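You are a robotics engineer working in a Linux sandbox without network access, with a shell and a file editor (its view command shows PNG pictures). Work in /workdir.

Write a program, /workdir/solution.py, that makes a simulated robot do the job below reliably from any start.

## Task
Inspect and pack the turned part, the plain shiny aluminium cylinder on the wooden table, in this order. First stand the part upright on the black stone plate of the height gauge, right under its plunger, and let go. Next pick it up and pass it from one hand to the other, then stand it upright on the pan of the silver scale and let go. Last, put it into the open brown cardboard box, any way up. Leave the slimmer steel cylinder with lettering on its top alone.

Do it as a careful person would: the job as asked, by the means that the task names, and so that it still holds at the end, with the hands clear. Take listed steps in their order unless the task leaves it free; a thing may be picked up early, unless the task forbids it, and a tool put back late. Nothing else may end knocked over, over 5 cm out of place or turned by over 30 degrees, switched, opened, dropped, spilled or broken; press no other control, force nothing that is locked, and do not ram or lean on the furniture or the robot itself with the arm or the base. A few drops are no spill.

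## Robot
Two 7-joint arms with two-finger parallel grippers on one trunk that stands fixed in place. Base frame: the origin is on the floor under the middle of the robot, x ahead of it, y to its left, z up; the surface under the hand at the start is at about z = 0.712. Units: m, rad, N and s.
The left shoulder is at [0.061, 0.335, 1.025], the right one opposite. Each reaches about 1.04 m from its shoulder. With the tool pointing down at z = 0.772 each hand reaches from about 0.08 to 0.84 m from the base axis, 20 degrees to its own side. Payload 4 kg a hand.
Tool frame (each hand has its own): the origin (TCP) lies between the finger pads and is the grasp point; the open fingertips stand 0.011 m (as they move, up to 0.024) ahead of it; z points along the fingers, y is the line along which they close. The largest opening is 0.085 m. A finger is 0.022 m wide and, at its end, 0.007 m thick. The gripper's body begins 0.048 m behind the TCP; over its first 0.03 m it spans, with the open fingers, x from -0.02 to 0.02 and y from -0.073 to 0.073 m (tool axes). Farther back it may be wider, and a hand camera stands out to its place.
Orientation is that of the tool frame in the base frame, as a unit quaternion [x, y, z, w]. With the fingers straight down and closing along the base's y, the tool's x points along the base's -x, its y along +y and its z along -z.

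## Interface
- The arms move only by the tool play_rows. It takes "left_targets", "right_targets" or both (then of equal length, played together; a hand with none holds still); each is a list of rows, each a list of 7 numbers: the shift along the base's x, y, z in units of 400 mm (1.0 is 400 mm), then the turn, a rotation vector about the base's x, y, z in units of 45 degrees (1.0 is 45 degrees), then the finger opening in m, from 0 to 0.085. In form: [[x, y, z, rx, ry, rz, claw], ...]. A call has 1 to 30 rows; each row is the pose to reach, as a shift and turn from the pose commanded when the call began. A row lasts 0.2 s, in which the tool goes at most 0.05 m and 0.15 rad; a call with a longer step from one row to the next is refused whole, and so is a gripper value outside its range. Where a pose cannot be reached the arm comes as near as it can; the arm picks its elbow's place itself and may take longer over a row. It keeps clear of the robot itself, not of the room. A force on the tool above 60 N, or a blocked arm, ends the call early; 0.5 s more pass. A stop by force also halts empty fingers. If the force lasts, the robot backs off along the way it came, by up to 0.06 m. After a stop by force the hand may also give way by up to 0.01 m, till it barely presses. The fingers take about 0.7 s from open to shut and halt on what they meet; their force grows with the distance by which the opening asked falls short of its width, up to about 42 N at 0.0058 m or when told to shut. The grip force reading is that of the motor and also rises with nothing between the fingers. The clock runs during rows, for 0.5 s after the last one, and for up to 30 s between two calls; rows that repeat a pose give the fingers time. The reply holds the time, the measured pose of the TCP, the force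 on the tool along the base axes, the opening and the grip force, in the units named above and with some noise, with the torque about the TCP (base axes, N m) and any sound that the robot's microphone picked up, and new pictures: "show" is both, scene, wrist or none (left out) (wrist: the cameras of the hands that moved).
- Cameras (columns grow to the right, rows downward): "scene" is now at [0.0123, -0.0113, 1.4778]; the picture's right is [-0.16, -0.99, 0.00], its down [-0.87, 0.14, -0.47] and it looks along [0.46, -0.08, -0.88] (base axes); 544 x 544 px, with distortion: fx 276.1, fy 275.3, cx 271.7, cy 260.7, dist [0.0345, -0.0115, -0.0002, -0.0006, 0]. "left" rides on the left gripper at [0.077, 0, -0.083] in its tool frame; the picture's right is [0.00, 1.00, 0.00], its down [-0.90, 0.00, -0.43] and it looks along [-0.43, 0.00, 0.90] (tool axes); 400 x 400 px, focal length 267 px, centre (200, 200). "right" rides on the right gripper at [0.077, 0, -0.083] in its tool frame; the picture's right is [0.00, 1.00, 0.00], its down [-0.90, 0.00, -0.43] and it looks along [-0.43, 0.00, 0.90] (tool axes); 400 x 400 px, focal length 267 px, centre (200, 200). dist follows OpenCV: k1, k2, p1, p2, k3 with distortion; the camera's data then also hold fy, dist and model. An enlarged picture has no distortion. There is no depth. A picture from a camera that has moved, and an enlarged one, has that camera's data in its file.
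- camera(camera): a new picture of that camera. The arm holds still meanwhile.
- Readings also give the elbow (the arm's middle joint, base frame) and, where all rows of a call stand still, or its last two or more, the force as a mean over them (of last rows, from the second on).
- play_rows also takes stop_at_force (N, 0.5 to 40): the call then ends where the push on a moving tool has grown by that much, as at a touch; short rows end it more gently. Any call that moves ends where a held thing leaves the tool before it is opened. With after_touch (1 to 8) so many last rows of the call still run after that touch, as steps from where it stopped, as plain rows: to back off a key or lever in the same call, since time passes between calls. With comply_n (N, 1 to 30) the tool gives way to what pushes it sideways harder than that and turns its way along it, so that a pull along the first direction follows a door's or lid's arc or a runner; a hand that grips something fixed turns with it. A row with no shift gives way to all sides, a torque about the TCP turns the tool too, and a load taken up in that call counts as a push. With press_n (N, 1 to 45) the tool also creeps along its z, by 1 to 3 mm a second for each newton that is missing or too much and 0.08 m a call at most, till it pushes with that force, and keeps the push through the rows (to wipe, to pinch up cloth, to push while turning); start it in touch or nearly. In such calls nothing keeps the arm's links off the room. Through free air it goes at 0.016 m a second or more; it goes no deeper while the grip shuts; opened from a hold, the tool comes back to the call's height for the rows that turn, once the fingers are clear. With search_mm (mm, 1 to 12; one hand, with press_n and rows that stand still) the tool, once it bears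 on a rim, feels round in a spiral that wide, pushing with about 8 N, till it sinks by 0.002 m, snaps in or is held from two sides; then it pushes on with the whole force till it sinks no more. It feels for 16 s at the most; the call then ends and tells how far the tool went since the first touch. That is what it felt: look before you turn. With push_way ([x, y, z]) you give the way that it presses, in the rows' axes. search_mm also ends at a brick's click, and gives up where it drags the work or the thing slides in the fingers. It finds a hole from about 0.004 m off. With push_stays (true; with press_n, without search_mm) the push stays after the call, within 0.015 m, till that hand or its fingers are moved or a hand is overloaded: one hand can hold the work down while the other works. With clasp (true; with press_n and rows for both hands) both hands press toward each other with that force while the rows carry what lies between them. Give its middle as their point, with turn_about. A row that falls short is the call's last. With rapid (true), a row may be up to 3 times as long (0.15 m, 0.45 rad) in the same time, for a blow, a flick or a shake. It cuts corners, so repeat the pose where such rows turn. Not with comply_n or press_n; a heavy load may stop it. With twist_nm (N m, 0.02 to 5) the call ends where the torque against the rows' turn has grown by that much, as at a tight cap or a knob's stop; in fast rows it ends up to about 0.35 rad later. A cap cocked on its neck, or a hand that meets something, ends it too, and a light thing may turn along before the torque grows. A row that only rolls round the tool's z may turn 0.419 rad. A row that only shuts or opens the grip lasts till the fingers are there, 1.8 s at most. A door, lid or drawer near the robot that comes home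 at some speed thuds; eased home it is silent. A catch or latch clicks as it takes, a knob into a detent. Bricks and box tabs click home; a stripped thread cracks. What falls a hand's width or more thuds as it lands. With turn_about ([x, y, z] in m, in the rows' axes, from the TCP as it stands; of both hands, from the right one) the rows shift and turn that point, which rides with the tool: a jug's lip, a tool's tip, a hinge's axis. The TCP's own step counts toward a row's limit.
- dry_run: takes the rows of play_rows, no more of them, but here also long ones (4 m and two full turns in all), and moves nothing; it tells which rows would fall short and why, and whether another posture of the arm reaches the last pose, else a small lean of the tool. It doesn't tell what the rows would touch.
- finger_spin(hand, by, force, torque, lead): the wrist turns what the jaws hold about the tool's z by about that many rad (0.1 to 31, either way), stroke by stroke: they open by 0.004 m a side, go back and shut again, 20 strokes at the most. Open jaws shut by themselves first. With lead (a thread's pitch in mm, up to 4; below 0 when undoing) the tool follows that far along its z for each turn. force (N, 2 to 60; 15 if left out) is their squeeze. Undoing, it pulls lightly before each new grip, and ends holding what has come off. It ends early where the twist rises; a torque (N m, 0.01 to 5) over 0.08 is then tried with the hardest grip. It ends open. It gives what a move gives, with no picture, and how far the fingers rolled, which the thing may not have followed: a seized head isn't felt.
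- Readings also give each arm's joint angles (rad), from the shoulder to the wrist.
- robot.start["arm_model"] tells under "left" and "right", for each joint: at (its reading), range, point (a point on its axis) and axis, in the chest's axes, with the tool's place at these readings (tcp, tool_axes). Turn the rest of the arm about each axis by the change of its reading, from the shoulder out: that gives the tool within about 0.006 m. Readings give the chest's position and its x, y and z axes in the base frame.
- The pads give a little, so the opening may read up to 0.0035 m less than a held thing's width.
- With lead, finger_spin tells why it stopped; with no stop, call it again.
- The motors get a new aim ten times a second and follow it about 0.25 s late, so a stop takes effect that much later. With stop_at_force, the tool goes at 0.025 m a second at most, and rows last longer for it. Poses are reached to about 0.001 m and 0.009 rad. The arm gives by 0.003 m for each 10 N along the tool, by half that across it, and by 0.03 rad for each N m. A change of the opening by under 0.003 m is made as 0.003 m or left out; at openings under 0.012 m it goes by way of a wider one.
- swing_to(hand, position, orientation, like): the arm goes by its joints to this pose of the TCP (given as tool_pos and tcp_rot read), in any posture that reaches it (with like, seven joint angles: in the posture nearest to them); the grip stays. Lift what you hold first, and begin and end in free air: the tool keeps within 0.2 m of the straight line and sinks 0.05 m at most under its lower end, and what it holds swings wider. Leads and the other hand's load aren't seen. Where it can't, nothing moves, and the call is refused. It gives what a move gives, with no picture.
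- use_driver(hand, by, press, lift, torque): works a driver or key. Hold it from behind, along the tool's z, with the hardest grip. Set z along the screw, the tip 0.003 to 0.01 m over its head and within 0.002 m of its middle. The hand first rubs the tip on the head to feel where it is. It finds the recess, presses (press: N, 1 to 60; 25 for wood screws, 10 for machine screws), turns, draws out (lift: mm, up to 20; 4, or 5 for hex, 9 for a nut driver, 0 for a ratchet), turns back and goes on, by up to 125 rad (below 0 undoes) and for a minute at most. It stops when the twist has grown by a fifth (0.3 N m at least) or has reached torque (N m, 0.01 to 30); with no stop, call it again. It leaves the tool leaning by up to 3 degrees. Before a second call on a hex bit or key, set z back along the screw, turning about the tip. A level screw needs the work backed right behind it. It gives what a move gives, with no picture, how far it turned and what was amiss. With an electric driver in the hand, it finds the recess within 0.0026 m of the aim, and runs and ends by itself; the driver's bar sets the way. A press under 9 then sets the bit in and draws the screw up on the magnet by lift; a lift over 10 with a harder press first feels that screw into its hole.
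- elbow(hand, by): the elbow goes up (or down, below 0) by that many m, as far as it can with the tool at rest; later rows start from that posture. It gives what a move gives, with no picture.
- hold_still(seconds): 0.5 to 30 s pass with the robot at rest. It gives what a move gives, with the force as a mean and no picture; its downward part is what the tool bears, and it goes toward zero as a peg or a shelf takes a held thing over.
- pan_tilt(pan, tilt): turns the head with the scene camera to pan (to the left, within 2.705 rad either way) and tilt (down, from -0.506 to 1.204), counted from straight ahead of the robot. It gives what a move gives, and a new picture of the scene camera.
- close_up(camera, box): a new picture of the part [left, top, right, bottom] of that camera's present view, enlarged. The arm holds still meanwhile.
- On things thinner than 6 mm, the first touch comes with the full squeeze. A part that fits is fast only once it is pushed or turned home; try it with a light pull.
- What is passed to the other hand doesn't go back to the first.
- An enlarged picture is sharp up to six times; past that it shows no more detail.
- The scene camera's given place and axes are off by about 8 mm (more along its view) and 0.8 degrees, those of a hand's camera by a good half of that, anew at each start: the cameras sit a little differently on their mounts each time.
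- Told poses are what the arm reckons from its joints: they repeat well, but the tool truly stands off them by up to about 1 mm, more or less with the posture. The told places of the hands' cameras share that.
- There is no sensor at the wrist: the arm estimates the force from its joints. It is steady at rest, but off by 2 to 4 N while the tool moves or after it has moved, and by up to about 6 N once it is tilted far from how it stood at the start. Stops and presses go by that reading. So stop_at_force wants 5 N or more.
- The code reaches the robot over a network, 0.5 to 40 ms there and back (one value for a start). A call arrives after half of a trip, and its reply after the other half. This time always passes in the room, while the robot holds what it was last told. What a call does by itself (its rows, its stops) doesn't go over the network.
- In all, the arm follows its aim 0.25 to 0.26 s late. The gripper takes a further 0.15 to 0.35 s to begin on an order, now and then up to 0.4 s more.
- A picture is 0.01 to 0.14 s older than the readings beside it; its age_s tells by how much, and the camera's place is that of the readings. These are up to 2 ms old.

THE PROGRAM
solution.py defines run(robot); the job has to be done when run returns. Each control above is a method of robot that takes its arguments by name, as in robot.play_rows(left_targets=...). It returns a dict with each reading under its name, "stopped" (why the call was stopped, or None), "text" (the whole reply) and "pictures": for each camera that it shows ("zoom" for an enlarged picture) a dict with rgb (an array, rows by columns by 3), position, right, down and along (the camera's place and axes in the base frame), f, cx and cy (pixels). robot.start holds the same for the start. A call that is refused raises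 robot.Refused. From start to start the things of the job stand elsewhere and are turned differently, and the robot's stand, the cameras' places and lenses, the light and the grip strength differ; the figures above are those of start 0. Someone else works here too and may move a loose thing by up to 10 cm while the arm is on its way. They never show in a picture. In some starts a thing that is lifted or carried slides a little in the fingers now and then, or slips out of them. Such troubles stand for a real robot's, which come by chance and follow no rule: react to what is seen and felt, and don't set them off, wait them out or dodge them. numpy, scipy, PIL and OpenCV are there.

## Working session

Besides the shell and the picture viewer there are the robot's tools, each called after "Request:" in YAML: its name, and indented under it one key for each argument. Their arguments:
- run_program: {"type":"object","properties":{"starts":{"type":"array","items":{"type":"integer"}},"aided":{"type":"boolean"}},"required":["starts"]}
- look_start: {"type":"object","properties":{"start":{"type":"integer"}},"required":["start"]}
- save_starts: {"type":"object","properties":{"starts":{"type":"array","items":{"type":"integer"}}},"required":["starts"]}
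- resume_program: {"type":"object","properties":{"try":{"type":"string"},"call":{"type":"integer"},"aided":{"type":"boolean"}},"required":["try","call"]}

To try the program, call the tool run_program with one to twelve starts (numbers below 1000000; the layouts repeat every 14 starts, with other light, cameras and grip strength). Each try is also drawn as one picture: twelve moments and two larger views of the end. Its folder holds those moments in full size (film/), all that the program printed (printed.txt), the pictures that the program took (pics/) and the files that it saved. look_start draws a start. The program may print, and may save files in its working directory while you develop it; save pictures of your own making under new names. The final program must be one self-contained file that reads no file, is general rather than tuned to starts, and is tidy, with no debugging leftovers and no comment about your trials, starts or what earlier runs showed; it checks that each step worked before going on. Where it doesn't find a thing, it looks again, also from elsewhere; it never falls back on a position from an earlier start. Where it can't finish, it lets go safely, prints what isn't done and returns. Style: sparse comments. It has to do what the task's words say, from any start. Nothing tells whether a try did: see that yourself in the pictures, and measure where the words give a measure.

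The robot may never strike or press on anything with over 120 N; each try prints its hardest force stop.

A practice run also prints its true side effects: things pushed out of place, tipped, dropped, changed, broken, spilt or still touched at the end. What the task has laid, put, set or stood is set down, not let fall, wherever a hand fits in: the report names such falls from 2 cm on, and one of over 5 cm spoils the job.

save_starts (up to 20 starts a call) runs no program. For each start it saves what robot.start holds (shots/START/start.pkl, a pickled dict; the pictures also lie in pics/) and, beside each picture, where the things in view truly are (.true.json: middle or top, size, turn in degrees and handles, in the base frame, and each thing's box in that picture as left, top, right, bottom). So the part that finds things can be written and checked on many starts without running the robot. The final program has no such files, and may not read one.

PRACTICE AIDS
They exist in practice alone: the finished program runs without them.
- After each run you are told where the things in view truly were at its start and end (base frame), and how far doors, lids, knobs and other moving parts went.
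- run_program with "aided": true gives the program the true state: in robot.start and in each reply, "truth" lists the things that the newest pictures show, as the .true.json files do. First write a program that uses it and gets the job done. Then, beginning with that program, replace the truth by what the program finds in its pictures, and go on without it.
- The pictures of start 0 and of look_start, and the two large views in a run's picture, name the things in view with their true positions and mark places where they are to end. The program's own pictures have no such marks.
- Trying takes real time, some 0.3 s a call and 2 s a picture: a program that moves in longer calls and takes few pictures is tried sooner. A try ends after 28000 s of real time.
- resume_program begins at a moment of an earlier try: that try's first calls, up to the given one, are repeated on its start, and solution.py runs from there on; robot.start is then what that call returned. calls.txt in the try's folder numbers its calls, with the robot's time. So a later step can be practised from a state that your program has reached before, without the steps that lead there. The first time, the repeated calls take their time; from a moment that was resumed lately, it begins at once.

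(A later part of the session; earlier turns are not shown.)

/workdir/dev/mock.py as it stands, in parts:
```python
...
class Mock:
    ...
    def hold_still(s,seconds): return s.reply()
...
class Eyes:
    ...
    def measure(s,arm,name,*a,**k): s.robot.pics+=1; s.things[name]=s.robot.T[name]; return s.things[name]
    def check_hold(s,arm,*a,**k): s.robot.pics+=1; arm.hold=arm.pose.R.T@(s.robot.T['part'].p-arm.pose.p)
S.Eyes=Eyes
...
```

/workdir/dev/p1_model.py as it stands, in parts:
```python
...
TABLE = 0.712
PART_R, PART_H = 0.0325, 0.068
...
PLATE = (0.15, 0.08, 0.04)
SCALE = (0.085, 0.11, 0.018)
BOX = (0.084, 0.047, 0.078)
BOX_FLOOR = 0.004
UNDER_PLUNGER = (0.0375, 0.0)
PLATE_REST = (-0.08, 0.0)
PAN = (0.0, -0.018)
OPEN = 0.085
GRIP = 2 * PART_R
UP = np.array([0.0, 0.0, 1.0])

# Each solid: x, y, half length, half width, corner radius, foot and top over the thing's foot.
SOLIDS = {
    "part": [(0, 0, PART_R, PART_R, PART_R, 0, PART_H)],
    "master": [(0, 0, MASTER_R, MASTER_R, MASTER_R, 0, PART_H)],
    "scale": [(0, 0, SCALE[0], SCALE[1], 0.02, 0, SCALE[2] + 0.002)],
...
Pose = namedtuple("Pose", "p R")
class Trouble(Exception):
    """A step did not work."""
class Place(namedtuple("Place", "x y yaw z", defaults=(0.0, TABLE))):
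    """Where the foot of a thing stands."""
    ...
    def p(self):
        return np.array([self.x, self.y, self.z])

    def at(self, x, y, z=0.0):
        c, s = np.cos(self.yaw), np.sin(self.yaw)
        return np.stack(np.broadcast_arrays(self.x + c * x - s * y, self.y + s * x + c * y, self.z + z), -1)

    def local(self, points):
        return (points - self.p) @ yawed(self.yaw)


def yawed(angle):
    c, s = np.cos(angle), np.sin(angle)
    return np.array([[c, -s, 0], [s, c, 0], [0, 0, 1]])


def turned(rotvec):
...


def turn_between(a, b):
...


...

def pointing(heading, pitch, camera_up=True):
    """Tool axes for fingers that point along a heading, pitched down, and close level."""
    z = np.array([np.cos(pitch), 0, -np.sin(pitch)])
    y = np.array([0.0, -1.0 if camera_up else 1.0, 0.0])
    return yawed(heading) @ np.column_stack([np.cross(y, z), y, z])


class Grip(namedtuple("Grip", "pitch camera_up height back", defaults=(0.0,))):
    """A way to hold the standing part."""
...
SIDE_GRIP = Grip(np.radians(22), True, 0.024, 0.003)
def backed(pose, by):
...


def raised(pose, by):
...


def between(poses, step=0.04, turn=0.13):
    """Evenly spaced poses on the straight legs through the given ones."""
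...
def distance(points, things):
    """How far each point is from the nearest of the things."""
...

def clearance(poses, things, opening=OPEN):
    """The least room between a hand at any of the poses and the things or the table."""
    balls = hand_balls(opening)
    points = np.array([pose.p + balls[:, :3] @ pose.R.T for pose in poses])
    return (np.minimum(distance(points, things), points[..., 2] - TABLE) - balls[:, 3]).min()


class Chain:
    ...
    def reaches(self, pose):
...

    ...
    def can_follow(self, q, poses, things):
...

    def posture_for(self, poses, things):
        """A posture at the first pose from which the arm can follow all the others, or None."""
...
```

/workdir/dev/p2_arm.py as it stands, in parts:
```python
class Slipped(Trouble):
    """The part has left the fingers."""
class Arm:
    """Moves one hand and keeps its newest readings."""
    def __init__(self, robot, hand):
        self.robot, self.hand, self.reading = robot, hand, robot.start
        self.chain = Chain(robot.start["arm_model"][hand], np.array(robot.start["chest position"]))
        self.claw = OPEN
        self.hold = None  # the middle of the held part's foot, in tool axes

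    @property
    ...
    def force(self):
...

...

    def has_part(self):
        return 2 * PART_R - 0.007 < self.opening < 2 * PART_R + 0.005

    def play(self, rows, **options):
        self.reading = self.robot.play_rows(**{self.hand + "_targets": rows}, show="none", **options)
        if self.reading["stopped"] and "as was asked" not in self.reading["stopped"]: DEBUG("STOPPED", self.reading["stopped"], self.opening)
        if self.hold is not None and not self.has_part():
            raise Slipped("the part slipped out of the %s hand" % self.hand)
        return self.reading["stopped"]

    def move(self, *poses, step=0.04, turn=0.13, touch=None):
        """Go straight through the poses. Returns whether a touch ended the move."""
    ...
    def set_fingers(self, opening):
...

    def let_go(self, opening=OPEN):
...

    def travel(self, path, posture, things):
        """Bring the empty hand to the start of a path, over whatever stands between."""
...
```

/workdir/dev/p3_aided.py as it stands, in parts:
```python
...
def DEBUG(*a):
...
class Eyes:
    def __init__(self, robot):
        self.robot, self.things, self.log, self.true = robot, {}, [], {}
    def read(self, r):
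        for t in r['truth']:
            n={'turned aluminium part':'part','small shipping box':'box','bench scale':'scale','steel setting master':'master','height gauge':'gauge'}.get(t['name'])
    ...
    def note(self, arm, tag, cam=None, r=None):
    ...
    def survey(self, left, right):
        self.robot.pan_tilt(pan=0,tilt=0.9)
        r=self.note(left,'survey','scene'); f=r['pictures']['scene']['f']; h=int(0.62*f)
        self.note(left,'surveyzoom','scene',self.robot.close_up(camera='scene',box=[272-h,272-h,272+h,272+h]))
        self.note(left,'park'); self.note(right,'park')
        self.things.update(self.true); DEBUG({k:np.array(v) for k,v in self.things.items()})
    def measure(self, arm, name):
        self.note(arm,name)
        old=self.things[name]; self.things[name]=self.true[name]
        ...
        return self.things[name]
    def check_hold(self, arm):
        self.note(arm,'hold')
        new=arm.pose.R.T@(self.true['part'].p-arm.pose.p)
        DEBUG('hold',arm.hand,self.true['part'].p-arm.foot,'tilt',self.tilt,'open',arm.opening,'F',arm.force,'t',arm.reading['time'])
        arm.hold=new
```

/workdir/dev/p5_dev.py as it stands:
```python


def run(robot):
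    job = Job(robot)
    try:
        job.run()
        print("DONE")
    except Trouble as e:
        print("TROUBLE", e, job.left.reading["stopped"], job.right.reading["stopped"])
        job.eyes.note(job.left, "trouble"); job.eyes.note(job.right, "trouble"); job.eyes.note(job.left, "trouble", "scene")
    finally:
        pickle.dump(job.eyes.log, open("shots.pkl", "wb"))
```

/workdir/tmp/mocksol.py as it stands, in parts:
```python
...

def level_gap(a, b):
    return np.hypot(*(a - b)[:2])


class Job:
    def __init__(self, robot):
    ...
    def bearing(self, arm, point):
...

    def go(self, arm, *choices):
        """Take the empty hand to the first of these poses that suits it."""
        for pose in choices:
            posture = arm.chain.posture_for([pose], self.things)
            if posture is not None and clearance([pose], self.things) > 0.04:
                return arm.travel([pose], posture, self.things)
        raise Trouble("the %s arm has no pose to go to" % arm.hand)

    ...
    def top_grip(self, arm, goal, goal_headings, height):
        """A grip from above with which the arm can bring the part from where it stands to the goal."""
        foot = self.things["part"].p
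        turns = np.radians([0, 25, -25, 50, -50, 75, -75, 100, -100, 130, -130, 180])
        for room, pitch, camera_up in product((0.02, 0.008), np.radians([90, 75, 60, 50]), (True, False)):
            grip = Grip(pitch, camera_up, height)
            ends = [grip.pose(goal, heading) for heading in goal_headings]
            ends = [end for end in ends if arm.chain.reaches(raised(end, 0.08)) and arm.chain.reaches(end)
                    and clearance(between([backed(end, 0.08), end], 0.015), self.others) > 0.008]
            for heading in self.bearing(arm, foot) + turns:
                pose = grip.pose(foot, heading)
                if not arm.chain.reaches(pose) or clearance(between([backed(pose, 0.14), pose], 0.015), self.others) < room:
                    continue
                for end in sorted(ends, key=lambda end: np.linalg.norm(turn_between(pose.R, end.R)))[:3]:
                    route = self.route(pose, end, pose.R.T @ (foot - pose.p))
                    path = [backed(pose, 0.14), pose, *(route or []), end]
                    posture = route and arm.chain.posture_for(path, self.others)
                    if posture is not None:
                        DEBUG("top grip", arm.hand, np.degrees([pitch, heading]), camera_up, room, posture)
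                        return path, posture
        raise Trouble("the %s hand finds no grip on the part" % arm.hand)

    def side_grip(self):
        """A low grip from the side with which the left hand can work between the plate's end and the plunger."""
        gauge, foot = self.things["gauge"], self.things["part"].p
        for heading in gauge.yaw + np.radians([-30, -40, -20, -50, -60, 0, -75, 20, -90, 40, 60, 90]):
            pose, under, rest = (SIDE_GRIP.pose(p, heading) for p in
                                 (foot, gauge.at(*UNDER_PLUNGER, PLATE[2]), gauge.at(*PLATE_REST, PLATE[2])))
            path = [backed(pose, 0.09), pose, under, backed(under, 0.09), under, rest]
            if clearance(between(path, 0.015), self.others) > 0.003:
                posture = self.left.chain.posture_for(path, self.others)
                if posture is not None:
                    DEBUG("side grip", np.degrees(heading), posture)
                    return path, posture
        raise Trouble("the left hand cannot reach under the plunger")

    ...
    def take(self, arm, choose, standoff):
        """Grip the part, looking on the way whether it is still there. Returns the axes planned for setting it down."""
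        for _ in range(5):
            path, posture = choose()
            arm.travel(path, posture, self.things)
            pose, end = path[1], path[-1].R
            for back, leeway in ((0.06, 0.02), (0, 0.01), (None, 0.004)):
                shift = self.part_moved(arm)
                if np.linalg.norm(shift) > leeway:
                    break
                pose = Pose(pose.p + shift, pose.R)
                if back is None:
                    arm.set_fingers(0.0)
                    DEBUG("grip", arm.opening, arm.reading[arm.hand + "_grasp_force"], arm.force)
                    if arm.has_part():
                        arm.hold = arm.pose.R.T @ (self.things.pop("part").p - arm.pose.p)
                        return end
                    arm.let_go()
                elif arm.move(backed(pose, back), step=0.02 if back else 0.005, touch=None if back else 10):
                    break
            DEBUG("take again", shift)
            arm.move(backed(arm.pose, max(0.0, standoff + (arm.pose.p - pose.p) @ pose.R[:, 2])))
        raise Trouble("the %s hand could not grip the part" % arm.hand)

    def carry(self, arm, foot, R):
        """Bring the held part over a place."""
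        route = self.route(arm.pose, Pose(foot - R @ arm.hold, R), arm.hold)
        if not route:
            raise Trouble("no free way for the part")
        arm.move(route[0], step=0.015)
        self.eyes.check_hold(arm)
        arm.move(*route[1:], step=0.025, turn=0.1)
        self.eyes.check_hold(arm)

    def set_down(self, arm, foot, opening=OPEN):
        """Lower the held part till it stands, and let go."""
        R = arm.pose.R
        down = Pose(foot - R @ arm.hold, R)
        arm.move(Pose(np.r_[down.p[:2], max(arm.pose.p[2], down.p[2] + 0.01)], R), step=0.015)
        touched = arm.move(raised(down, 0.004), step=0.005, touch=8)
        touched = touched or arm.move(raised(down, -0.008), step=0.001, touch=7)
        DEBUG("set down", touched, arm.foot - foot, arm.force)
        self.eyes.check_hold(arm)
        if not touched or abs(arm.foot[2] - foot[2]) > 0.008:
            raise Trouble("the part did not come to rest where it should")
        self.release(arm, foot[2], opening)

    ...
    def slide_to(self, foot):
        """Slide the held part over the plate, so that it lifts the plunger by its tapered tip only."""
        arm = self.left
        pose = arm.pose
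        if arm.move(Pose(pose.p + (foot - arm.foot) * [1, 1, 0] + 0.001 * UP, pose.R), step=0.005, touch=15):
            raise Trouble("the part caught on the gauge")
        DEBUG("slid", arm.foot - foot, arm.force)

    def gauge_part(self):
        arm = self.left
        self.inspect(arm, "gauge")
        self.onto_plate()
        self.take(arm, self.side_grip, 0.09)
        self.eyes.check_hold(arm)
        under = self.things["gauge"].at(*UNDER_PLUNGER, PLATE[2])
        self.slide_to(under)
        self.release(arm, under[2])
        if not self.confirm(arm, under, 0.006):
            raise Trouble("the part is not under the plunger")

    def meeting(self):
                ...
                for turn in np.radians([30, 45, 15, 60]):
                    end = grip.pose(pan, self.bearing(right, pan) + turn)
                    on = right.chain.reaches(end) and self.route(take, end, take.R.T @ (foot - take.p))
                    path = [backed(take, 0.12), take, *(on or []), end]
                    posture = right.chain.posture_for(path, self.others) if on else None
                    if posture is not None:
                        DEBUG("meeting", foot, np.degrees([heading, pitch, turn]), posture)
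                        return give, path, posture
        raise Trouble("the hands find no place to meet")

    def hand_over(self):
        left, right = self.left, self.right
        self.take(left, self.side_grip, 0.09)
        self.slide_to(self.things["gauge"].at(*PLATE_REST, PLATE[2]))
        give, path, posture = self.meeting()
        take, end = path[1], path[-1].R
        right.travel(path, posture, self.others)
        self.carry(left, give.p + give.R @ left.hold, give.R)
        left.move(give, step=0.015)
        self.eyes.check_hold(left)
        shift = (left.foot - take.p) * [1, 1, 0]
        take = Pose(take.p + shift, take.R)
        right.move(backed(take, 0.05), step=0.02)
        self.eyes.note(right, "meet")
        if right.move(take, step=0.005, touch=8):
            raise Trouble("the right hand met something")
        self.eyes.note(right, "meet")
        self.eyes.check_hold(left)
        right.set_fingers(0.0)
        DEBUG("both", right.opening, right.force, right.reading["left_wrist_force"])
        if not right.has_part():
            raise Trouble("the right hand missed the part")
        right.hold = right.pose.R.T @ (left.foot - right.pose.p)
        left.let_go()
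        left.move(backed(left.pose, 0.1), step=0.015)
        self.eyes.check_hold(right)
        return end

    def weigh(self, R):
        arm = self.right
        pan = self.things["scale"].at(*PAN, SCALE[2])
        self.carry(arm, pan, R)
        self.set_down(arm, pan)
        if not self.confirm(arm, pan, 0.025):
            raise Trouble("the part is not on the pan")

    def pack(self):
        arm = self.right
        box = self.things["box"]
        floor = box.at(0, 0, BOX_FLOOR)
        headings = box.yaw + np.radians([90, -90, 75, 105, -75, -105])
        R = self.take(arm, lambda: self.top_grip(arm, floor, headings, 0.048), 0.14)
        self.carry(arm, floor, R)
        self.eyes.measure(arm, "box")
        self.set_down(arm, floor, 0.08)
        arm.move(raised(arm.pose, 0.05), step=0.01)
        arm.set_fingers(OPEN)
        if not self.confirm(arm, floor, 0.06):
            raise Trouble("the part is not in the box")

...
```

View /workdir/tmp/a.png

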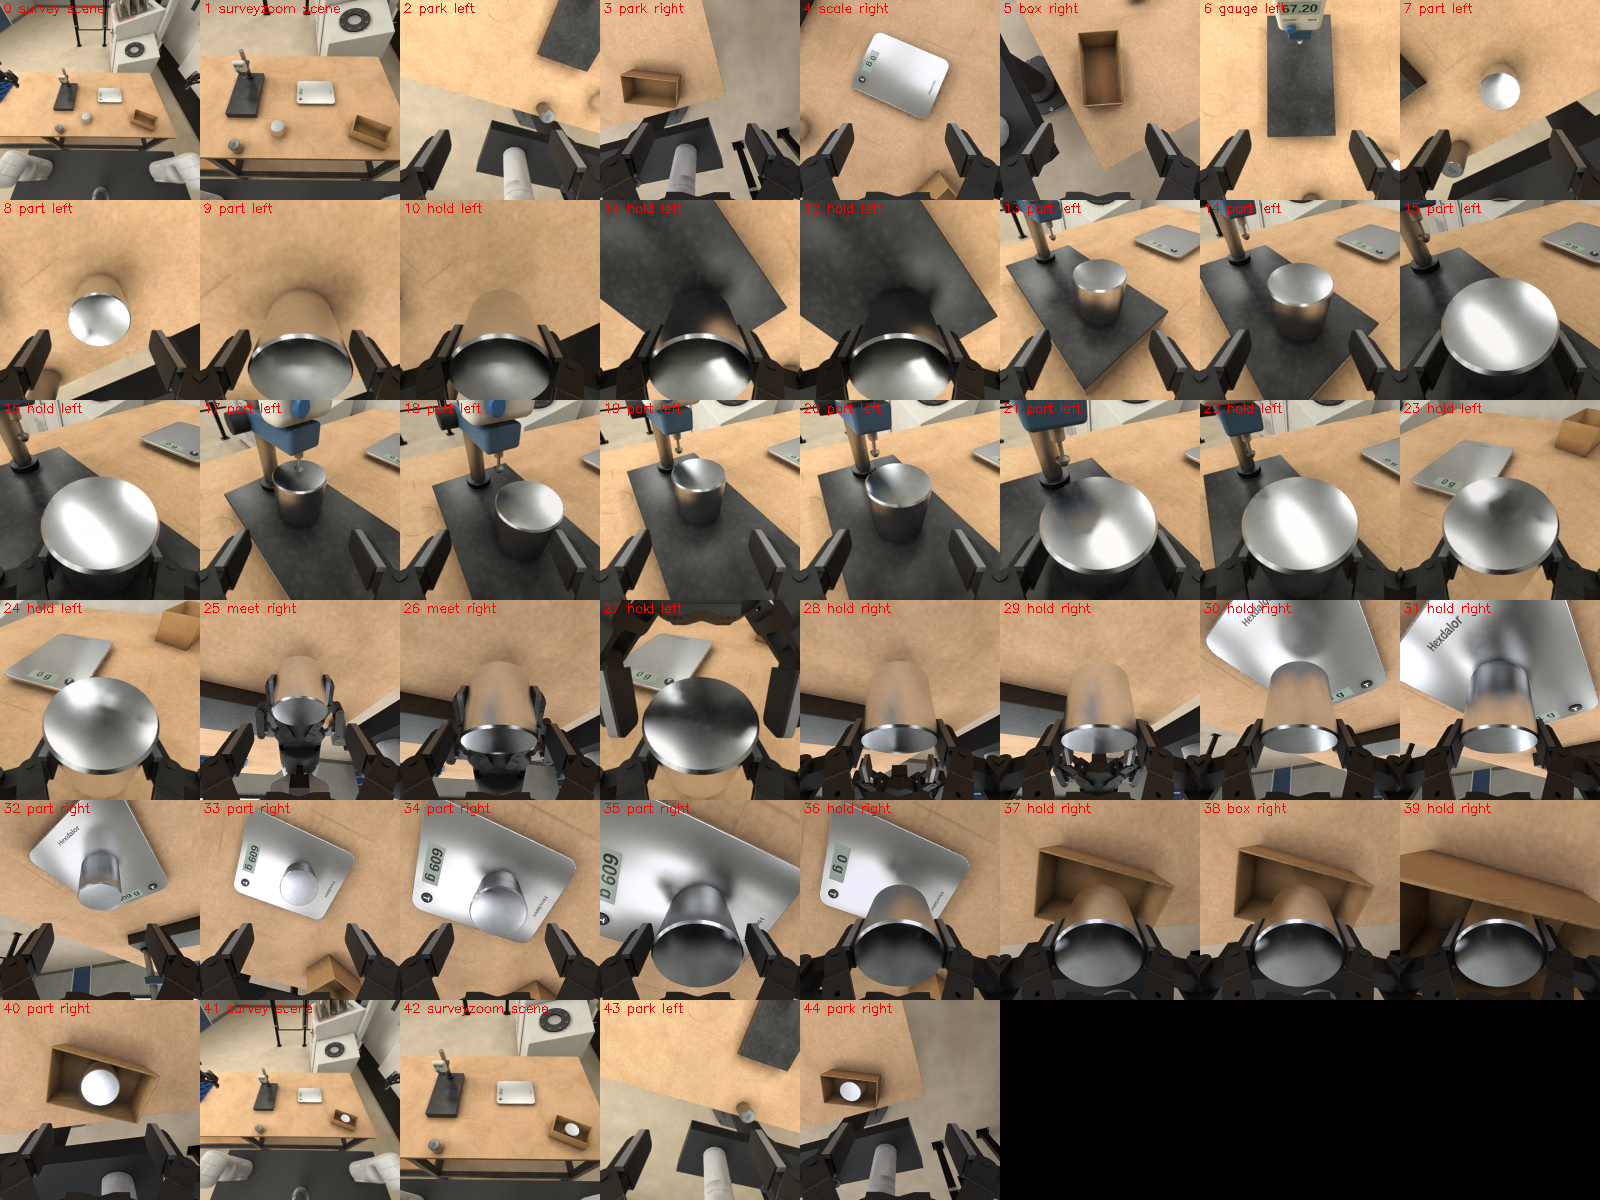

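```bash
cd /workdir; cat > dev/p4_job.py <<'EOF'


class Job:
    def __init__(self, robot):
        self.robot = robot
        self.left, self.right = Arm(robot, "left"), Arm(robot, "right")
        self.eyes = Eyes(robot)
        self.things = self.eyes.things
        self.passed = False
        self.planned = None

    @property
    def others(self):
        return {name: place for name, place in self.things.items() if name not in ("part", "lying")}

    # Planning

    def route(self, start, goal, hold):
        """Poses that carry the part low over the table and clear of the rest, or None."""
        shift = (goal.p - start.p) * [1, 1, 0]
        across = np.cross(UP, shift) / max(np.linalg.norm(shift), 1e-6)
        ends = [pose.p + pose.R @ hold for pose in (start, goal)]
        half = turned(turn_between(start.R, goal.R) / 2) @ start.R
        master = {name: place for name, place in self.things.items() if name == "master"}
        lowest = max(ground(self.things, end) for end in ends) + 0.025
        found = []
        for detour in (0, 0.06, -0.06, 0.12, -0.12, 0.18, -0.18):
            via = Pose((start.p + goal.p) / 2 + detour * across, half)
            for height in lowest + np.arange(0, 0.12, 0.012):
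                poses = [raised(pose, height - (pose.p + pose.R @ hold)[2]) for pose in (start, via, goal)]
                path = between(poses, 0.02)
                feet = np.array([pose.p + pose.R @ hold for pose in path])
                if min(part_room(feet, self.others), clearance(path, self.others, 2 * PART_R)) > 0.018:
                    feet[:, 2] = TABLE
                    over_master = distance(feet, master).min() < PART_R + 0.025
                    found.append((0.3 * abs(detour) + height + 0.1 * over_master, poses))
                    break
        return min(found, key=lambda f: f[0])[1] if found else None

    def approach_room(self, pose, length, opening=OPEN):
        return clearance(between([backed(pose, length), pose], 0.015), self.others, opening)

    def top_grip(self, arm, goal, headings, height):
        """The path and posture with which a hand takes the part from above and brings it to the goal."""
        foot = self.things["part"].p
        turns = np.radians([0, 25, -25, 50, -50, 75, -75, 100, -100, 130, -130, 155, -155, 180])
        for room, pitch, camera_up in product((0.02, 0.005), np.radians([90, 75, 60, 50]), (True, False)):
            grip = Grip(pitch, camera_up, height)
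            ends = [grip.pose(goal, heading) for heading in headings]
            ends = [end for end in ends if arm.chain.reaches(end) and arm.chain.reaches(raised(end, 0.08))
                    and self.approach_room(end, 0.08) > 0.008]
            for heading in arm.bearing(foot) + turns:
                pose = grip.pose(foot, heading)
                if not ends or not arm.chain.reaches(pose) or self.approach_room(pose, 0.14) < room:
                    continue
                for end in sorted(ends, key=lambda end: np.linalg.norm(turn_between(pose.R, end.R)))[:3]:
                    path = [backed(pose, 0.14), pose, raised(pose, 0.06), raised(end, 0.08), end]
                    if arm.chain.posture_for(path, self.others) is None:
                        continue
                    path[2:4] = self.route(pose, end, pose.R.T @ (foot - pose.p)) or []
                    posture = arm.chain.posture_for(path, self.others) if len(path) > 3 else None
                    if posture is not None:
                        DEBUG("top grip", arm.hand, np.degrees([pitch, heading]), camera_up, room, posture)
                        return path, posture
        return None

    def side_grip(self):
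        """The path and posture with which the left hand takes the part low from the side, on the plate."""
        gauge, foot = self.things["gauge"], self.things["part"].p
        if abs(foot[2] - gauge.z - PLATE[2]) > 0.005 or gauge.local(foot)[0] > UNDER_PLUNGER[0] + 0.015:
            return None
        places = foot, gauge.at(*UNDER_PLUNGER, PLATE[2]), gauge.at(*PLATE_REST, PLATE[2])
        for heading in gauge.yaw + np.radians([-35, -45, -20, -55, 0, -70, 20, -90, 40, 60, 90]):
            pose, under, rest = (SIDE_GRIP.pose(place, heading) for place in places)
            path = [backed(pose, 0.09), pose, under, backed(under, 0.09), under, rest]
            if clearance(between(path, 0.015), self.others) > 0.003:
                posture = self.left.chain.posture_for(path, self.others)
                if posture is not None:
                    DEBUG("side grip", np.degrees(heading), posture)
                    return path, posture
        return None

    def meeting(self):
        """The left hand's pose for the hand-over, and the right hand's path from there to the scale."""
        left, right = self.left, self.right
        pan = self.things["scale"].at(*PAN, SCALE[2])
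        start, hold, here = left.pose, left.hold, left.foot
        spots = np.array([(x, y, TABLE) for x in np.arange(0.36, 0.78, 0.03) for y in np.arange(-0.21, 0.25, 0.03)])
        cost = level_gap(spots, here) + level_gap(spots, pan) + 5 * np.maximum(0, 0.11 - distance(spots, self.others))
        for spot in spots[np.argsort(cost)]:
            for height, heading, pitch in product((0.05, 0.075, 0.1), np.radians([-70, -90, -50]), np.radians([62, 52])):
                foot = spot + height * UP
                R = pointing(heading, SIDE_GRIP.pitch)
                grip = Grip(pitch, False, HANDOVER_HEIGHT)
                give, take = Pose(foot - R @ hold, R), grip.pose(foot, heading + np.pi)
                if not (left.chain.reaches(give) and right.chain.reaches(take)):
                    continue
                if min(self.approach_room(give, 0.1), self.approach_room(take, 0.12)) < 0.02:
                    continue
                there = self.route(start, give, hold)
                if not there or not left.chain.can_follow(left.joints, [start, *there, give, backed(give, 0.1)], self.others):
                    continue
                for turn in np.radians([30, 45, 15, 60]):
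                    end = grip.pose(pan, right.bearing(pan) + turn)
                    onward = right.chain.reaches(end) and self.route(take, end, take.R.T @ (foot - take.p))
                    path = [backed(take, 0.12), take, *(onward or []), end]
                    posture = right.chain.posture_for(path, self.others) if onward else None
                    if posture is not None:
                        DEBUG("meeting", foot, np.degrees([heading, pitch, turn]), posture)
                        return give, path, posture
        raise Trouble("the hands find no place to meet")

    def turning_grip(self, arm):
        """The path and posture with which a hand takes the lying part and stands it up on bare table."""
        lying = self.things["lying"]
        middle = lying.p + PART_R * UP
        spot = self.free_spot(middle, 0.05) + PART_H / 2 * UP
        for top, pitch, way, camera_up in product((0, np.pi), np.radians([45, 55, 35]), (0, np.pi), (True, False)):
            pose = backed(Pose(middle, pointing(lying.yaw + top + way, pitch, camera_up)), 0.008)
            upright = turned(np.cross(yawed(lying.yaw + top)[:, 0], UP) * np.pi / 2) @ pose.R
            if upright[2, 2] > -0.5 or self.approach_room(pose, 0.14) < 0.003:
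                continue
            for turn in np.radians([0, 45, -45, 90, -90, 135, -135]):
                end = backed(Pose(spot, yawed(turn) @ upright), 0.008)
                lift = 0.04 if level_gap(spot, middle) < 0.02 else 0.11
                path = [backed(pose, 0.14), pose, raised(pose, lift), raised(end, lift), end, backed(end, 0.09)]
                if clearance(between(path[2:]), self.others) > 0.005:
                    posture = arm.chain.posture_for(path, self.others)
                    if posture is not None:
                        return path, posture
        return None

    def free_spot(self, near, room):
        """The nearest place on bare table with that much room around the part."""
        steps = np.arange(-0.2, 0.201, 0.01)
        spots = np.array([(near[0] + x, near[1] + y, TABLE) for x in steps for y in steps])
        spots = spots[(distance(spots, self.others) > PART_R + room) & self.eyes.on_table(spots)]
        if not len(spots):
            raise Trouble("no bare table near the part")
        return spots[np.argmin(level_gap(spots, near))]

    # Moves

    def go(self, arm, poses):
        """Take an empty hand to the first of the poses that suits it."""
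        for pose in poses:
            posture = arm.chain.posture_for([pose], self.things)
            if posture is not None and clearance([pose], self.things) > 0.04:
                arm.travel([pose], posture, self.things)
                return
        raise Trouble("the %s arm has no pose to go to" % arm.hand)

    def park(self, arm):
        side = np.sign(arm.chain.shoulder[1])
        pose = Pose(np.array([0.4, 0.5 * side, 1.08]), pointing(0.3 * side, np.pi / 2))
        if np.linalg.norm(arm.pose.p - pose.p) > 0.02:
            self.go(arm, [pose])

    def inspect(self, arm, name):
        """Measure a thing from above with the camera of an empty hand."""
        middle = self.things[name].p + 0.04 * UP
        axes = [pointing(arm.bearing(middle) + turn, pitch)
                for pitch, turn in product(np.radians([60, 45, 30]), np.radians([0, 30, -30, 60, -60, 90, -90, 135, -135]))]
        self.go(arm, [backed(Pose(middle, R), 0.24) for R in axes])
        if not self.eyes.measure(arm, name):
            raise Trouble("the %s is not where it was" % name)

    def take(self, arm, plan, name="part"):
        """Grip the part, looking on the way whether it is still there. Returns the planned path."""
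        for _ in range(4):
            found = plan()
            if not found:
                raise Trouble("the %s hand finds no grip on the part" % arm.hand)
            path, posture = found
            arm.travel(path, posture, self.things)
            pose = path[1]
            for back, leeway in ((0.06, 0.015), (0, 0.008), (None, 0.004)):
                before = self.things[name]
                seen = self.eyes.measure(arm, name)
                if not seen or np.linalg.norm(seen.p - before.p) > leeway:
                    break
                pose = Pose(pose.p + seen.p - before.p, pose.R)
                if back is None:
                    arm.set_fingers(0.0)
                    DEBUG("grip", arm.opening, arm.reading[arm.hand + "_grasp_force"], arm.force)
                    if arm.has_part():
                        arm.keep(self.things.pop(name).p)
                        return path
                    arm.let_go()
                elif arm.move(backed(pose, back), step=0.02 if back else 0.005, touch=None if back else 10):
                    break
            DEBUG("take again", seen and seen.p - before.p)
            arm.move(Pose(path[0].p, arm.pose.R), step=0.02)
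            if not self.eyes.measure(arm, name):
                raise Trouble("the part is not where it was")
        raise Trouble("the %s hand could not grip the part" % arm.hand)

    def check_hold(self, arm, slack):
        if not self.eyes.measure_hold(arm) or np.linalg.norm(arm.hold - arm.first_hold) > slack:
            raise Trouble("the part has slid in the %s hand" % arm.hand)

    def carry(self, arm, foot, R, slack):
        """Bring the held part over a place, in short legs, watching how it sits in the fingers."""
        hold = arm.hold
        route = self.route(arm.pose, Pose(foot - R @ hold, R), hold)
        if not route:
            raise Trouble("no free way for the part")
        for pose in between(route, 0.06, 0.6):
            arm.move(Pose(pose.p + pose.R @ (hold - arm.hold), pose.R), step=0.02, turn=0.1)
            self.check_hold(arm, slack)

    def lower(self, arm, level):
        """Lower the held part till it bears on something. Returns whether it does."""
        down = raised(arm.pose, level - arm.foot[2])
        if arm.pose.p[2] > down.p[2] + 0.004 and arm.move(raised(down, 0.004), step=0.005, touch=8):
            return True
        return arm.move(raised(down, -0.008), step=0.001, touch=7)

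    def release(self, arm, opening=OPEN):
        foot = arm.foot
        self.things["part"] = Place(*foot[:2], 0.0, ground(self.things, foot))
        arm.let_go(opening)

    def set_down(self, arm, foot, opening=OPEN):
        """Stand the held part at the place that it hangs over, and let go."""
        arm.move(Pose(arm.pose.p + (foot - arm.foot) * [1, 1, 0], arm.pose.R))
        for _ in range(3):
            touched = self.lower(arm, foot[2])
            self.check_hold(arm, 0.04)
            DEBUG("set down", touched, arm.foot - foot, arm.force)
            if touched and abs(arm.foot[2] - foot[2]) < 0.004:
                self.release(arm, opening)
                return
            if arm.force[2] - arm.idle_force[2] > 4:
                break
        raise Trouble("the part did not come to rest where it should")

    def slide(self, foot):
        """Slide the part over the plate, so that it meets only the plunger's tapered tip."""
        arm = self.left
        if arm.move(Pose(arm.pose.p + (foot - arm.foot) * [1, 1, 0] + 0.001 * UP, arm.pose.R), step=0.005, touch=15):
            raise Trouble("the part caught on the gauge")
        DEBUG("slid", arm.foot - foot, arm.force)

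    def confirm(self, arm, foot, within):
        """Draw the hand back and see whether the part stands by itself at its place."""
        arm.move(backed(arm.pose, 0.09), step=0.015)
        self.robot.hold_still(seconds=1.5)
        part = self.eyes.measure(arm, "part")
        DEBUG("confirm", part and part.p - foot)
        return part and np.linalg.norm(part.p - foot) < within

    def stand_up(self, arm):
        path = self.take(arm, lambda: self.turning_grip(arm), "lying")
        arm.move(*path[2:4], step=0.02, turn=0.1)
        arm.keep(arm.pose.p + 0.008 * arm.pose.R[:, 2] - PART_H / 2 * UP)
        self.check_hold(arm, 0.02)
        self.set_down(arm, np.r_[arm.foot[:2], TABLE])
        arm.move(backed(arm.pose, 0.09), step=0.02)

    def bring(self, arm, goal, headings, height):
        """Take the part from above, wherever it is, and carry it over the goal."""
        if "lying" in self.things:
            self.stand_up(arm)
        path = self.take(arm, lambda: self.top_grip(arm, goal, headings, height))
        self.carry(arm, goal, path[-1].R, 0.02)

    def take_from_side(self):
        """Grip the part low from the side, first standing it on the free end of the plate if need be."""
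        arm = self.left
        if "lying" in self.things or not self.side_grip():
            rest = self.things["gauge"].at(*PLATE_REST, PLATE[2])
            self.bring(arm, rest, arm.bearing(rest) + np.radians([0, -20, 20, -40, 40, -60, 60]), 0.043)
            self.set_down(arm, rest)
            arm.move(backed(arm.pose, 0.09), step=0.02)
        self.take(arm, self.side_grip)
        self.check_hold(arm, 0.006)

    # The steps of the job

    def look_round(self):
        self.park(self.left)
        self.park(self.right)
        self.eyes.survey(self.left, self.right)

    def prepare(self):
        self.look_round()
        self.inspect(self.right, "box")
        self.inspect(self.right, "scale")
        self.park(self.right)
        self.inspect(self.left, "gauge")

    def gauge(self):
        self.take_from_side()
        under = self.things["gauge"].at(*UNDER_PLUNGER, PLATE[2])
        self.slide(under)
        self.release(self.left)
        if not self.confirm(self.left, under, 0.006):
            raise Trouble("the part is not under the plunger")

    def hand_over(self):
        left, right = self.left, self.right
        if self.passed:
            return
        self.take_from_side()
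        self.slide(self.things["gauge"].at(*PLATE_REST, PLATE[2]))
        give, path, posture = self.meeting()
        right.travel(path, posture, self.others)
        self.carry(left, give.p + give.R @ left.hold, give.R, 0.009)
        left.move(give, step=0.015)
        self.check_hold(left, 0.009)
        take = Pose(path[1].p + (left.foot - path[1].p) * [1, 1, 0], path[1].R)
        right.move(backed(take, 0.05), step=0.02)
        if right.move(take, step=0.005, touch=8):
            raise Trouble("the right hand met something")
        self.check_hold(left, 0.011)
        right.set_fingers(0.0)
        DEBUG("both", right.opening, right.force, right.reading["left_wrist_force"])
        if not right.has_part():
            raise Trouble("the right hand missed the part")
        right.keep(left.foot)
        left.let_go()
        left.move(backed(left.pose, 0.1), step=0.015)
        right.refresh()
        self.passed, self.planned = True, path[-1].R

    def weigh(self):
        arm = self.right
        pan = self.things["scale"].at(*PAN, SCALE[2])
        if arm.hold is None:
            self.bring(arm, pan, arm.bearing(pan) + np.radians([0, -20, 20, -40, 40, -60, 60]), 0.043)
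        else:
            self.check_hold(arm, 0.012)
            self.carry(arm, pan, self.planned, 0.012)
        self.eyes.measure(arm, "scale")
        self.set_down(arm, pan)
        if not self.confirm(arm, pan, 0.025):
            raise Trouble("the part is not on the pan")

    def pack(self):
        arm = self.right
        self.park(self.left)
        box = self.things["box"]
        floor = box.at(0, 0, BOX_FLOOR)
        self.bring(arm, floor, box.yaw + np.radians([90, -90, 75, 105, -75, -105]), 0.046)
        self.eyes.measure(arm, "box")
        self.set_down(arm, floor, 0.08)
        arm.move(raised(arm.pose, 0.05), step=0.01)
        arm.set_fingers(OPEN)
        if not self.confirm(arm, floor, 0.06):
            raise Trouble("the part is not in the box")

    def put_down(self, arm):
        """Stand a part that is badly held on the nearest flat place."""
        self.eyes.measure_hold(arm)
        foot = arm.foot
        rim = foot + 0.7 * PART_R * RING
        levels = ground(self.things, rim)
        if np.ptp(levels) > 0.001 or part_room(np.r_[foot[:2], levels[0] + 0.012], self.others) < 0.003:
            spot = self.free_spot(foot, 0.02)
            arm.move(*(self.route(arm.pose, Pose(spot - arm.pose.R @ arm.hold, arm.pose.R), arm.hold) or [arm.pose]), step=0.015)
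        self.lower(arm, ground(self.things, arm.foot) - 0.01)
        self.release(arm, 0.08)

    def clear_hands(self):
        """Let go of the part safely, and draw both hands back."""
        for arm in (self.right, self.left):
            try:
                arm.refresh()
                if arm.hold is not None:
                    self.put_down(arm)
            except Slipped:
                pass
            if arm.claw < 0.08:
                arm.let_go(0.08)
            if arm.pose.p[2] < TABLE + 0.2:
                arm.move(backed(arm.pose, 0.1), step=0.01, touch=20)
            arm.let_go()

    def attempt(self, step, tries):
        for _ in range(tries - 1):
            try:
                return step()
            except Trouble as why:
                DEBUG("TROUBLE", why, self.left.reading["time"], self.right.reading["time"])
                print("Trying again:", why)
                self.clear_hands()
                self.look_round()
        return step()

    def run(self):
        for step in (self.prepare, self.gauge, self.hand_over, self.weigh, self.pack):
            self.attempt(step, 6)
        self.look_round()
EOF
python3 - <<'EOF'
s=open('dev/p1_model.py').read()
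s=s.replace("GRIP = 2 * PART_R\n","HANDOVER_HEIGHT = 0.064\n")
s=s.replace("UP = np.array([0.0, 0.0, 1.0])\n","UP = np.array([0.0, 0.0, 1.0])\nRING = np.array([(np.cos(a), np.sin(a), 0) for a in np.arange(12) * np.pi / 6])\n")
s=s.replace('''    "master": [''','''    "lying": [(0, 0, PART_H / 2, PART_R, 0, 0, 2 * PART_R)],
    "master": [''')
s=s.replace('''def clearance(''','''def ground(things, points):
    """The height of what a part would stand on at these points."""
    level = np.full(np.shape(points)[:-1], TABLE)
    for name, size, top in (("gauge", PLATE, PLATE[2]), ("scale", SCALE, SCALE[2]), ("box", BOX, BOX_FLOOR)):
        if name in things:
            inside = (np.abs(things[name].local(points)[..., :2]) < size[:2]).all(-1)
            level = np.where(inside, TABLE + top, level)
    return level[()]


def part_room(feet, things):
    """The least room between the things and a part with its foot at any of these points."""
    body = np.vstack([PART_R * RING + z * UP for z in (0, PART_H / 2, PART_H)] + [0.5 * PART_R * RING, 0 * UP])
    return distance(np.reshape(feet, (-1, 1, 3)) + body, things).min()


def clearance(''')
s=s.replace('''def pointing(''','''def level_gap(a, b):
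    return np.linalg.norm((a - b)[..., :2], axis=-1)


def pointing(''')
open('dev/p1_model.py','w').write(s)
s=open('dev/p2_arm.py').read()
s=s.replace("        self.hold = None  # the middle of the held part's foot, in tool axes\n","        self.hold = self.first_hold = None  # the middle of the held part's foot, in tool axes\n        self.idle_force = self.force\n")
s=s.replace('''    def has_part(self):''','''    def bearing(self, point):
        way = point - self.chain.shoulder
        return np.arctan2(way[1], way[0])

    def has_part(self):''')
s=s.replace('''        if self.hold is not None and not self.has_part():
            raise Slipped("the part slipped out of the %s hand" % self.hand)
        return self.reading["stopped"]
''','''        stopped = self.reading["stopped"]
        if self.hold is not None and not self.has_part():
            self.hold = None
            raise Slipped("the part slipped out of the %s hand" % self.hand)
        if stopped and "left the tool" in stopped:
            raise Trouble("the part came loose in the %s hand" % self.hand)
        return stopped

    def refresh(self):
        self.play([[0, 0, 0, 0, 0, 0, self.claw]])

    def keep(self, foot):
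        self.hold = self.first_hold = self.pose.R.T @ (foot - self.pose.p)
        self.idle_force = self.force
''')
open('dev/p2_arm.py','w').write(s)
s=open('dev/p3_aided.py').read()
s=s.replace("self.robot, self.things, self.log, self.true = robot, {}, [], {}","self.robot, self.things, self.log, self.true = robot, {}, [], {}\n        self.read(robot.start)\n    def on_table(self,p): return p[:,0]>0.3")
s=s.replace("        self.things.update(self.true);","        self.things.update(self.true)\n        if self.tilt>20: raise RuntimeError('lying')\n       ")
a=s.index("    def check_hold")
s=s[:a]+'''    def measure_hold(self, arm):
        self.note(arm,'hold')
        new=arm.pose.R.T@(self.true['part'].p-arm.pose.p)
        DEBUG('hold',arm.hand,self.true['part'].p-arm.foot,'tilt',self.tilt,'open',arm.opening,'F',arm.force,'t',arm.reading['time'],'at',arm.foot)
        arm.hold=new
        return self.tilt<8
'''
open('dev/p3_aided.py','w').write(s)
s=open('dev/mock.py').read()
s=s.replace("def check_hold(s,arm,*a,**k): s.robot.pics+=1; arm.hold=arm.pose.R.T@(s.robot.T['part'].p-arm.pose.p)","def on_table(s,p): return p[:,0]>0.25\n    def measure_hold(s,arm,*a,**k): s.robot.pics+=1; arm.hold=arm.pose.R.T@(s.robot.T['part'].p-arm.pose.p); return True")
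open('dev/mock.py','w').write(s)
EOF
cat dev/p1_model.py dev/p2_arm.py dev/p3_aided.py dev/p4_job.py dev/p5_dev.py > solution.py; cp solution.py tmp/mocksol.py; export OMP_NUM_THREADS=1; timeout 550 python3 dev/mock.py 0 14; timeout 500 python3 dev/mock.py 14 60 -q | cut -c1-330 | uniq
```

```text
0 ok room 0.0099 sim 193 calls 93 pics 54 cpu 1.1 [ 0.    -0.     0.004]
1 ok room 0.0100 sim 196 calls 95 pics 56 cpu 1.1 [0.    0.    0.004]
2 ok room 0.0099 sim 196 calls 93 pics 54 cpu 1.2 [-0.     0.     0.004]
3 ok room 0.0082 sim 196 calls 93 pics 54 cpu 1.2 [ 0.    -0.     0.004]
4 ok room 0.0100 sim 193 calls 93 pics 54 cpu 1.2 [-0.     0.     0.004]
Trying again: the right hand finds no grip on the part
Trying again: the right hand finds no grip on the part
Trying again: the right hand finds no grip on the part
Trying again: the right hand finds no grip on the part
Trying again: the right hand finds no grip on the part
5 TROUBLE the right hand finds no grip on the part {'part': [0.56, 0.16, 0.0], 'box': [0.45, -0.22, -2.23], 'master': [0.5, 0.35, 0.0], 'gauge': [0.82, 0.37, 0.0], 'scale': [0.84, -0.03, 0.0]} room 0.0100 sim 181 calls 95 pics 41 cpu 1.1 [-0.384  0.2    0.018]
6 ok room 0.0100 sim 193 calls 93 pics 54 cpu 1.1 [-0.    -0.     0.004]
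7 ok room 0.0100 sim 193 calls 91 pics 52 cpu 1.6 [-0.     0.     0.004]
Trying again: the right hand finds no grip on the part
Trying again: the right hand finds no grip on the part
Trying again: the right hand finds no grip on the part
Trying again: the right hand finds no grip on the part
Trying again: the right hand finds no grip on the part
8 TROUBLE the right hand finds no grip on the part {'part': [0.73, -0.09, 0.0], 'box': [0.44, -0.15, -3.0], 'master': [0.53, 0.2, 0.0], 'gauge': [0.85, 0.22, 0.0], 'scale': [0.87, -0.18, 0.0]} room 0.0100 sim 172 calls 93 pics 41 cpu 1.0 [-0.419  0.111  0.018]
Trying again: no free way for the left arm
9 ok room 0.0100 sim 206 calls 99 pics 54 cpu 1.3 [ 0.    -0.     0.004]
Trying again: no free way for the left arm
10 ok room 0.0100 sim 204 calls 98 pics 54 cpu 1.2 [-0.    -0.     0.004]
11 ok room 0.0100 sim 191 calls 92 pics 52 cpu 1.1 [-0.     0.     0.004]
12 ok room 0.0100 sim 197 calls 95 pics 56 cpu 1.5 [ 0.    -0.     0.004]
13 ok room 0.0099 sim 195 calls 94 pics 56 cpu 1.1 [-0.    -0.     0.004]
Trying again: the right hand finds no grip on the part
19 TROUBLE the right hand finds no grip on the part {'part': [0.54, 0.24, -1.42], 'box': [0.5, -0.22, -1.18], 'master': [0.5, 0.35, 0.0], 'gauge': [0.82, 0.37, 0.0], 'scale': [0.84, -0.03, 0.0]} room 0.0100 sim 181 calls 95 pics 41 cpu 1.0 [-0.031  0.377  0.018]
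Trying again: the right hand finds no grip on the part
22 TROUBLE the right hand finds no grip on the part {'part': [0.7, -0.15, -2.58], 'box': [0.51, -0.08, -2.82], 'master': [0.53, 0.2, 0.0], 'gauge': [0.85, 0.22, 0.0], 'scale': [0.87, -0.18, 0.0]} room 0.0100 sim 175 calls 95 pics 43 cpu 1.1 [-0.304  0.228  0.018]
Trying again: no free way for the left arm
Trying again: the right hand finds no grip on the part
33 TROUBLE the right hand finds no grip on the part {'part': [0.54, 0.17, 2.56], 'box': [0.5, -0.21, -1.87], 'master': [0.5, 0.35, 0.0], 'gauge': [0.82, 0.37, 0.0], 'scale': [0.84, -0.03, 0.0]} room 0.0100 sim 181 calls 95 pics 41 cpu 1.1 [-0.264  0.277  0.018]
Trying again: the right hand finds no grip on the part
36 TROUBLE the right hand finds no grip on the part {'part': [0.66, -0.11, 2.47], 'box': [0.47, -0.06, -1.78], 'master': [0.53, 0.2, 0.0], 'gauge': [0.85, 0.22, 0.0], 'scale': [0.87, -0.18, 0.0]} room 0.0100 sim 181 calls 95 pics 41 cpu 1.2 [0.054 0.42  0.018]
Trying again: no free way for the left arm
Trying again: the right hand finds no grip on the part
47 TROUBLE the right hand finds no grip on the part {'part': [0.6, 0.21, -0.22], 'box': [0.46, -0.16, 0.7], 'master': [0.5, 0.35, 0.0], 'gauge': [0.82, 0.37, 0.0], 'scale': [0.84, -0.03, 0.0]} room 0.0100 sim 171 calls 91 pics 39 cpu 1.2 [ 0.367 -0.158  0.018]
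Trying again: the right hand finds no grip on the part
50 TROUBLE the right hand finds no grip on the part {'part': [0.64, -0.08, -0.61], 'box': [0.54, -0.13, 2.46], 'master': [0.53, 0.2, 0.0], 'gauge': [0.85, 0.22, 0.0], 'scale': [0.87, -0.18, 0.0]} room 0.0100 sim 180 calls 95 pics 41 cpu 1.2 [-0.302 -0.157  0.018]
Trying again: no free way for the left arm
```

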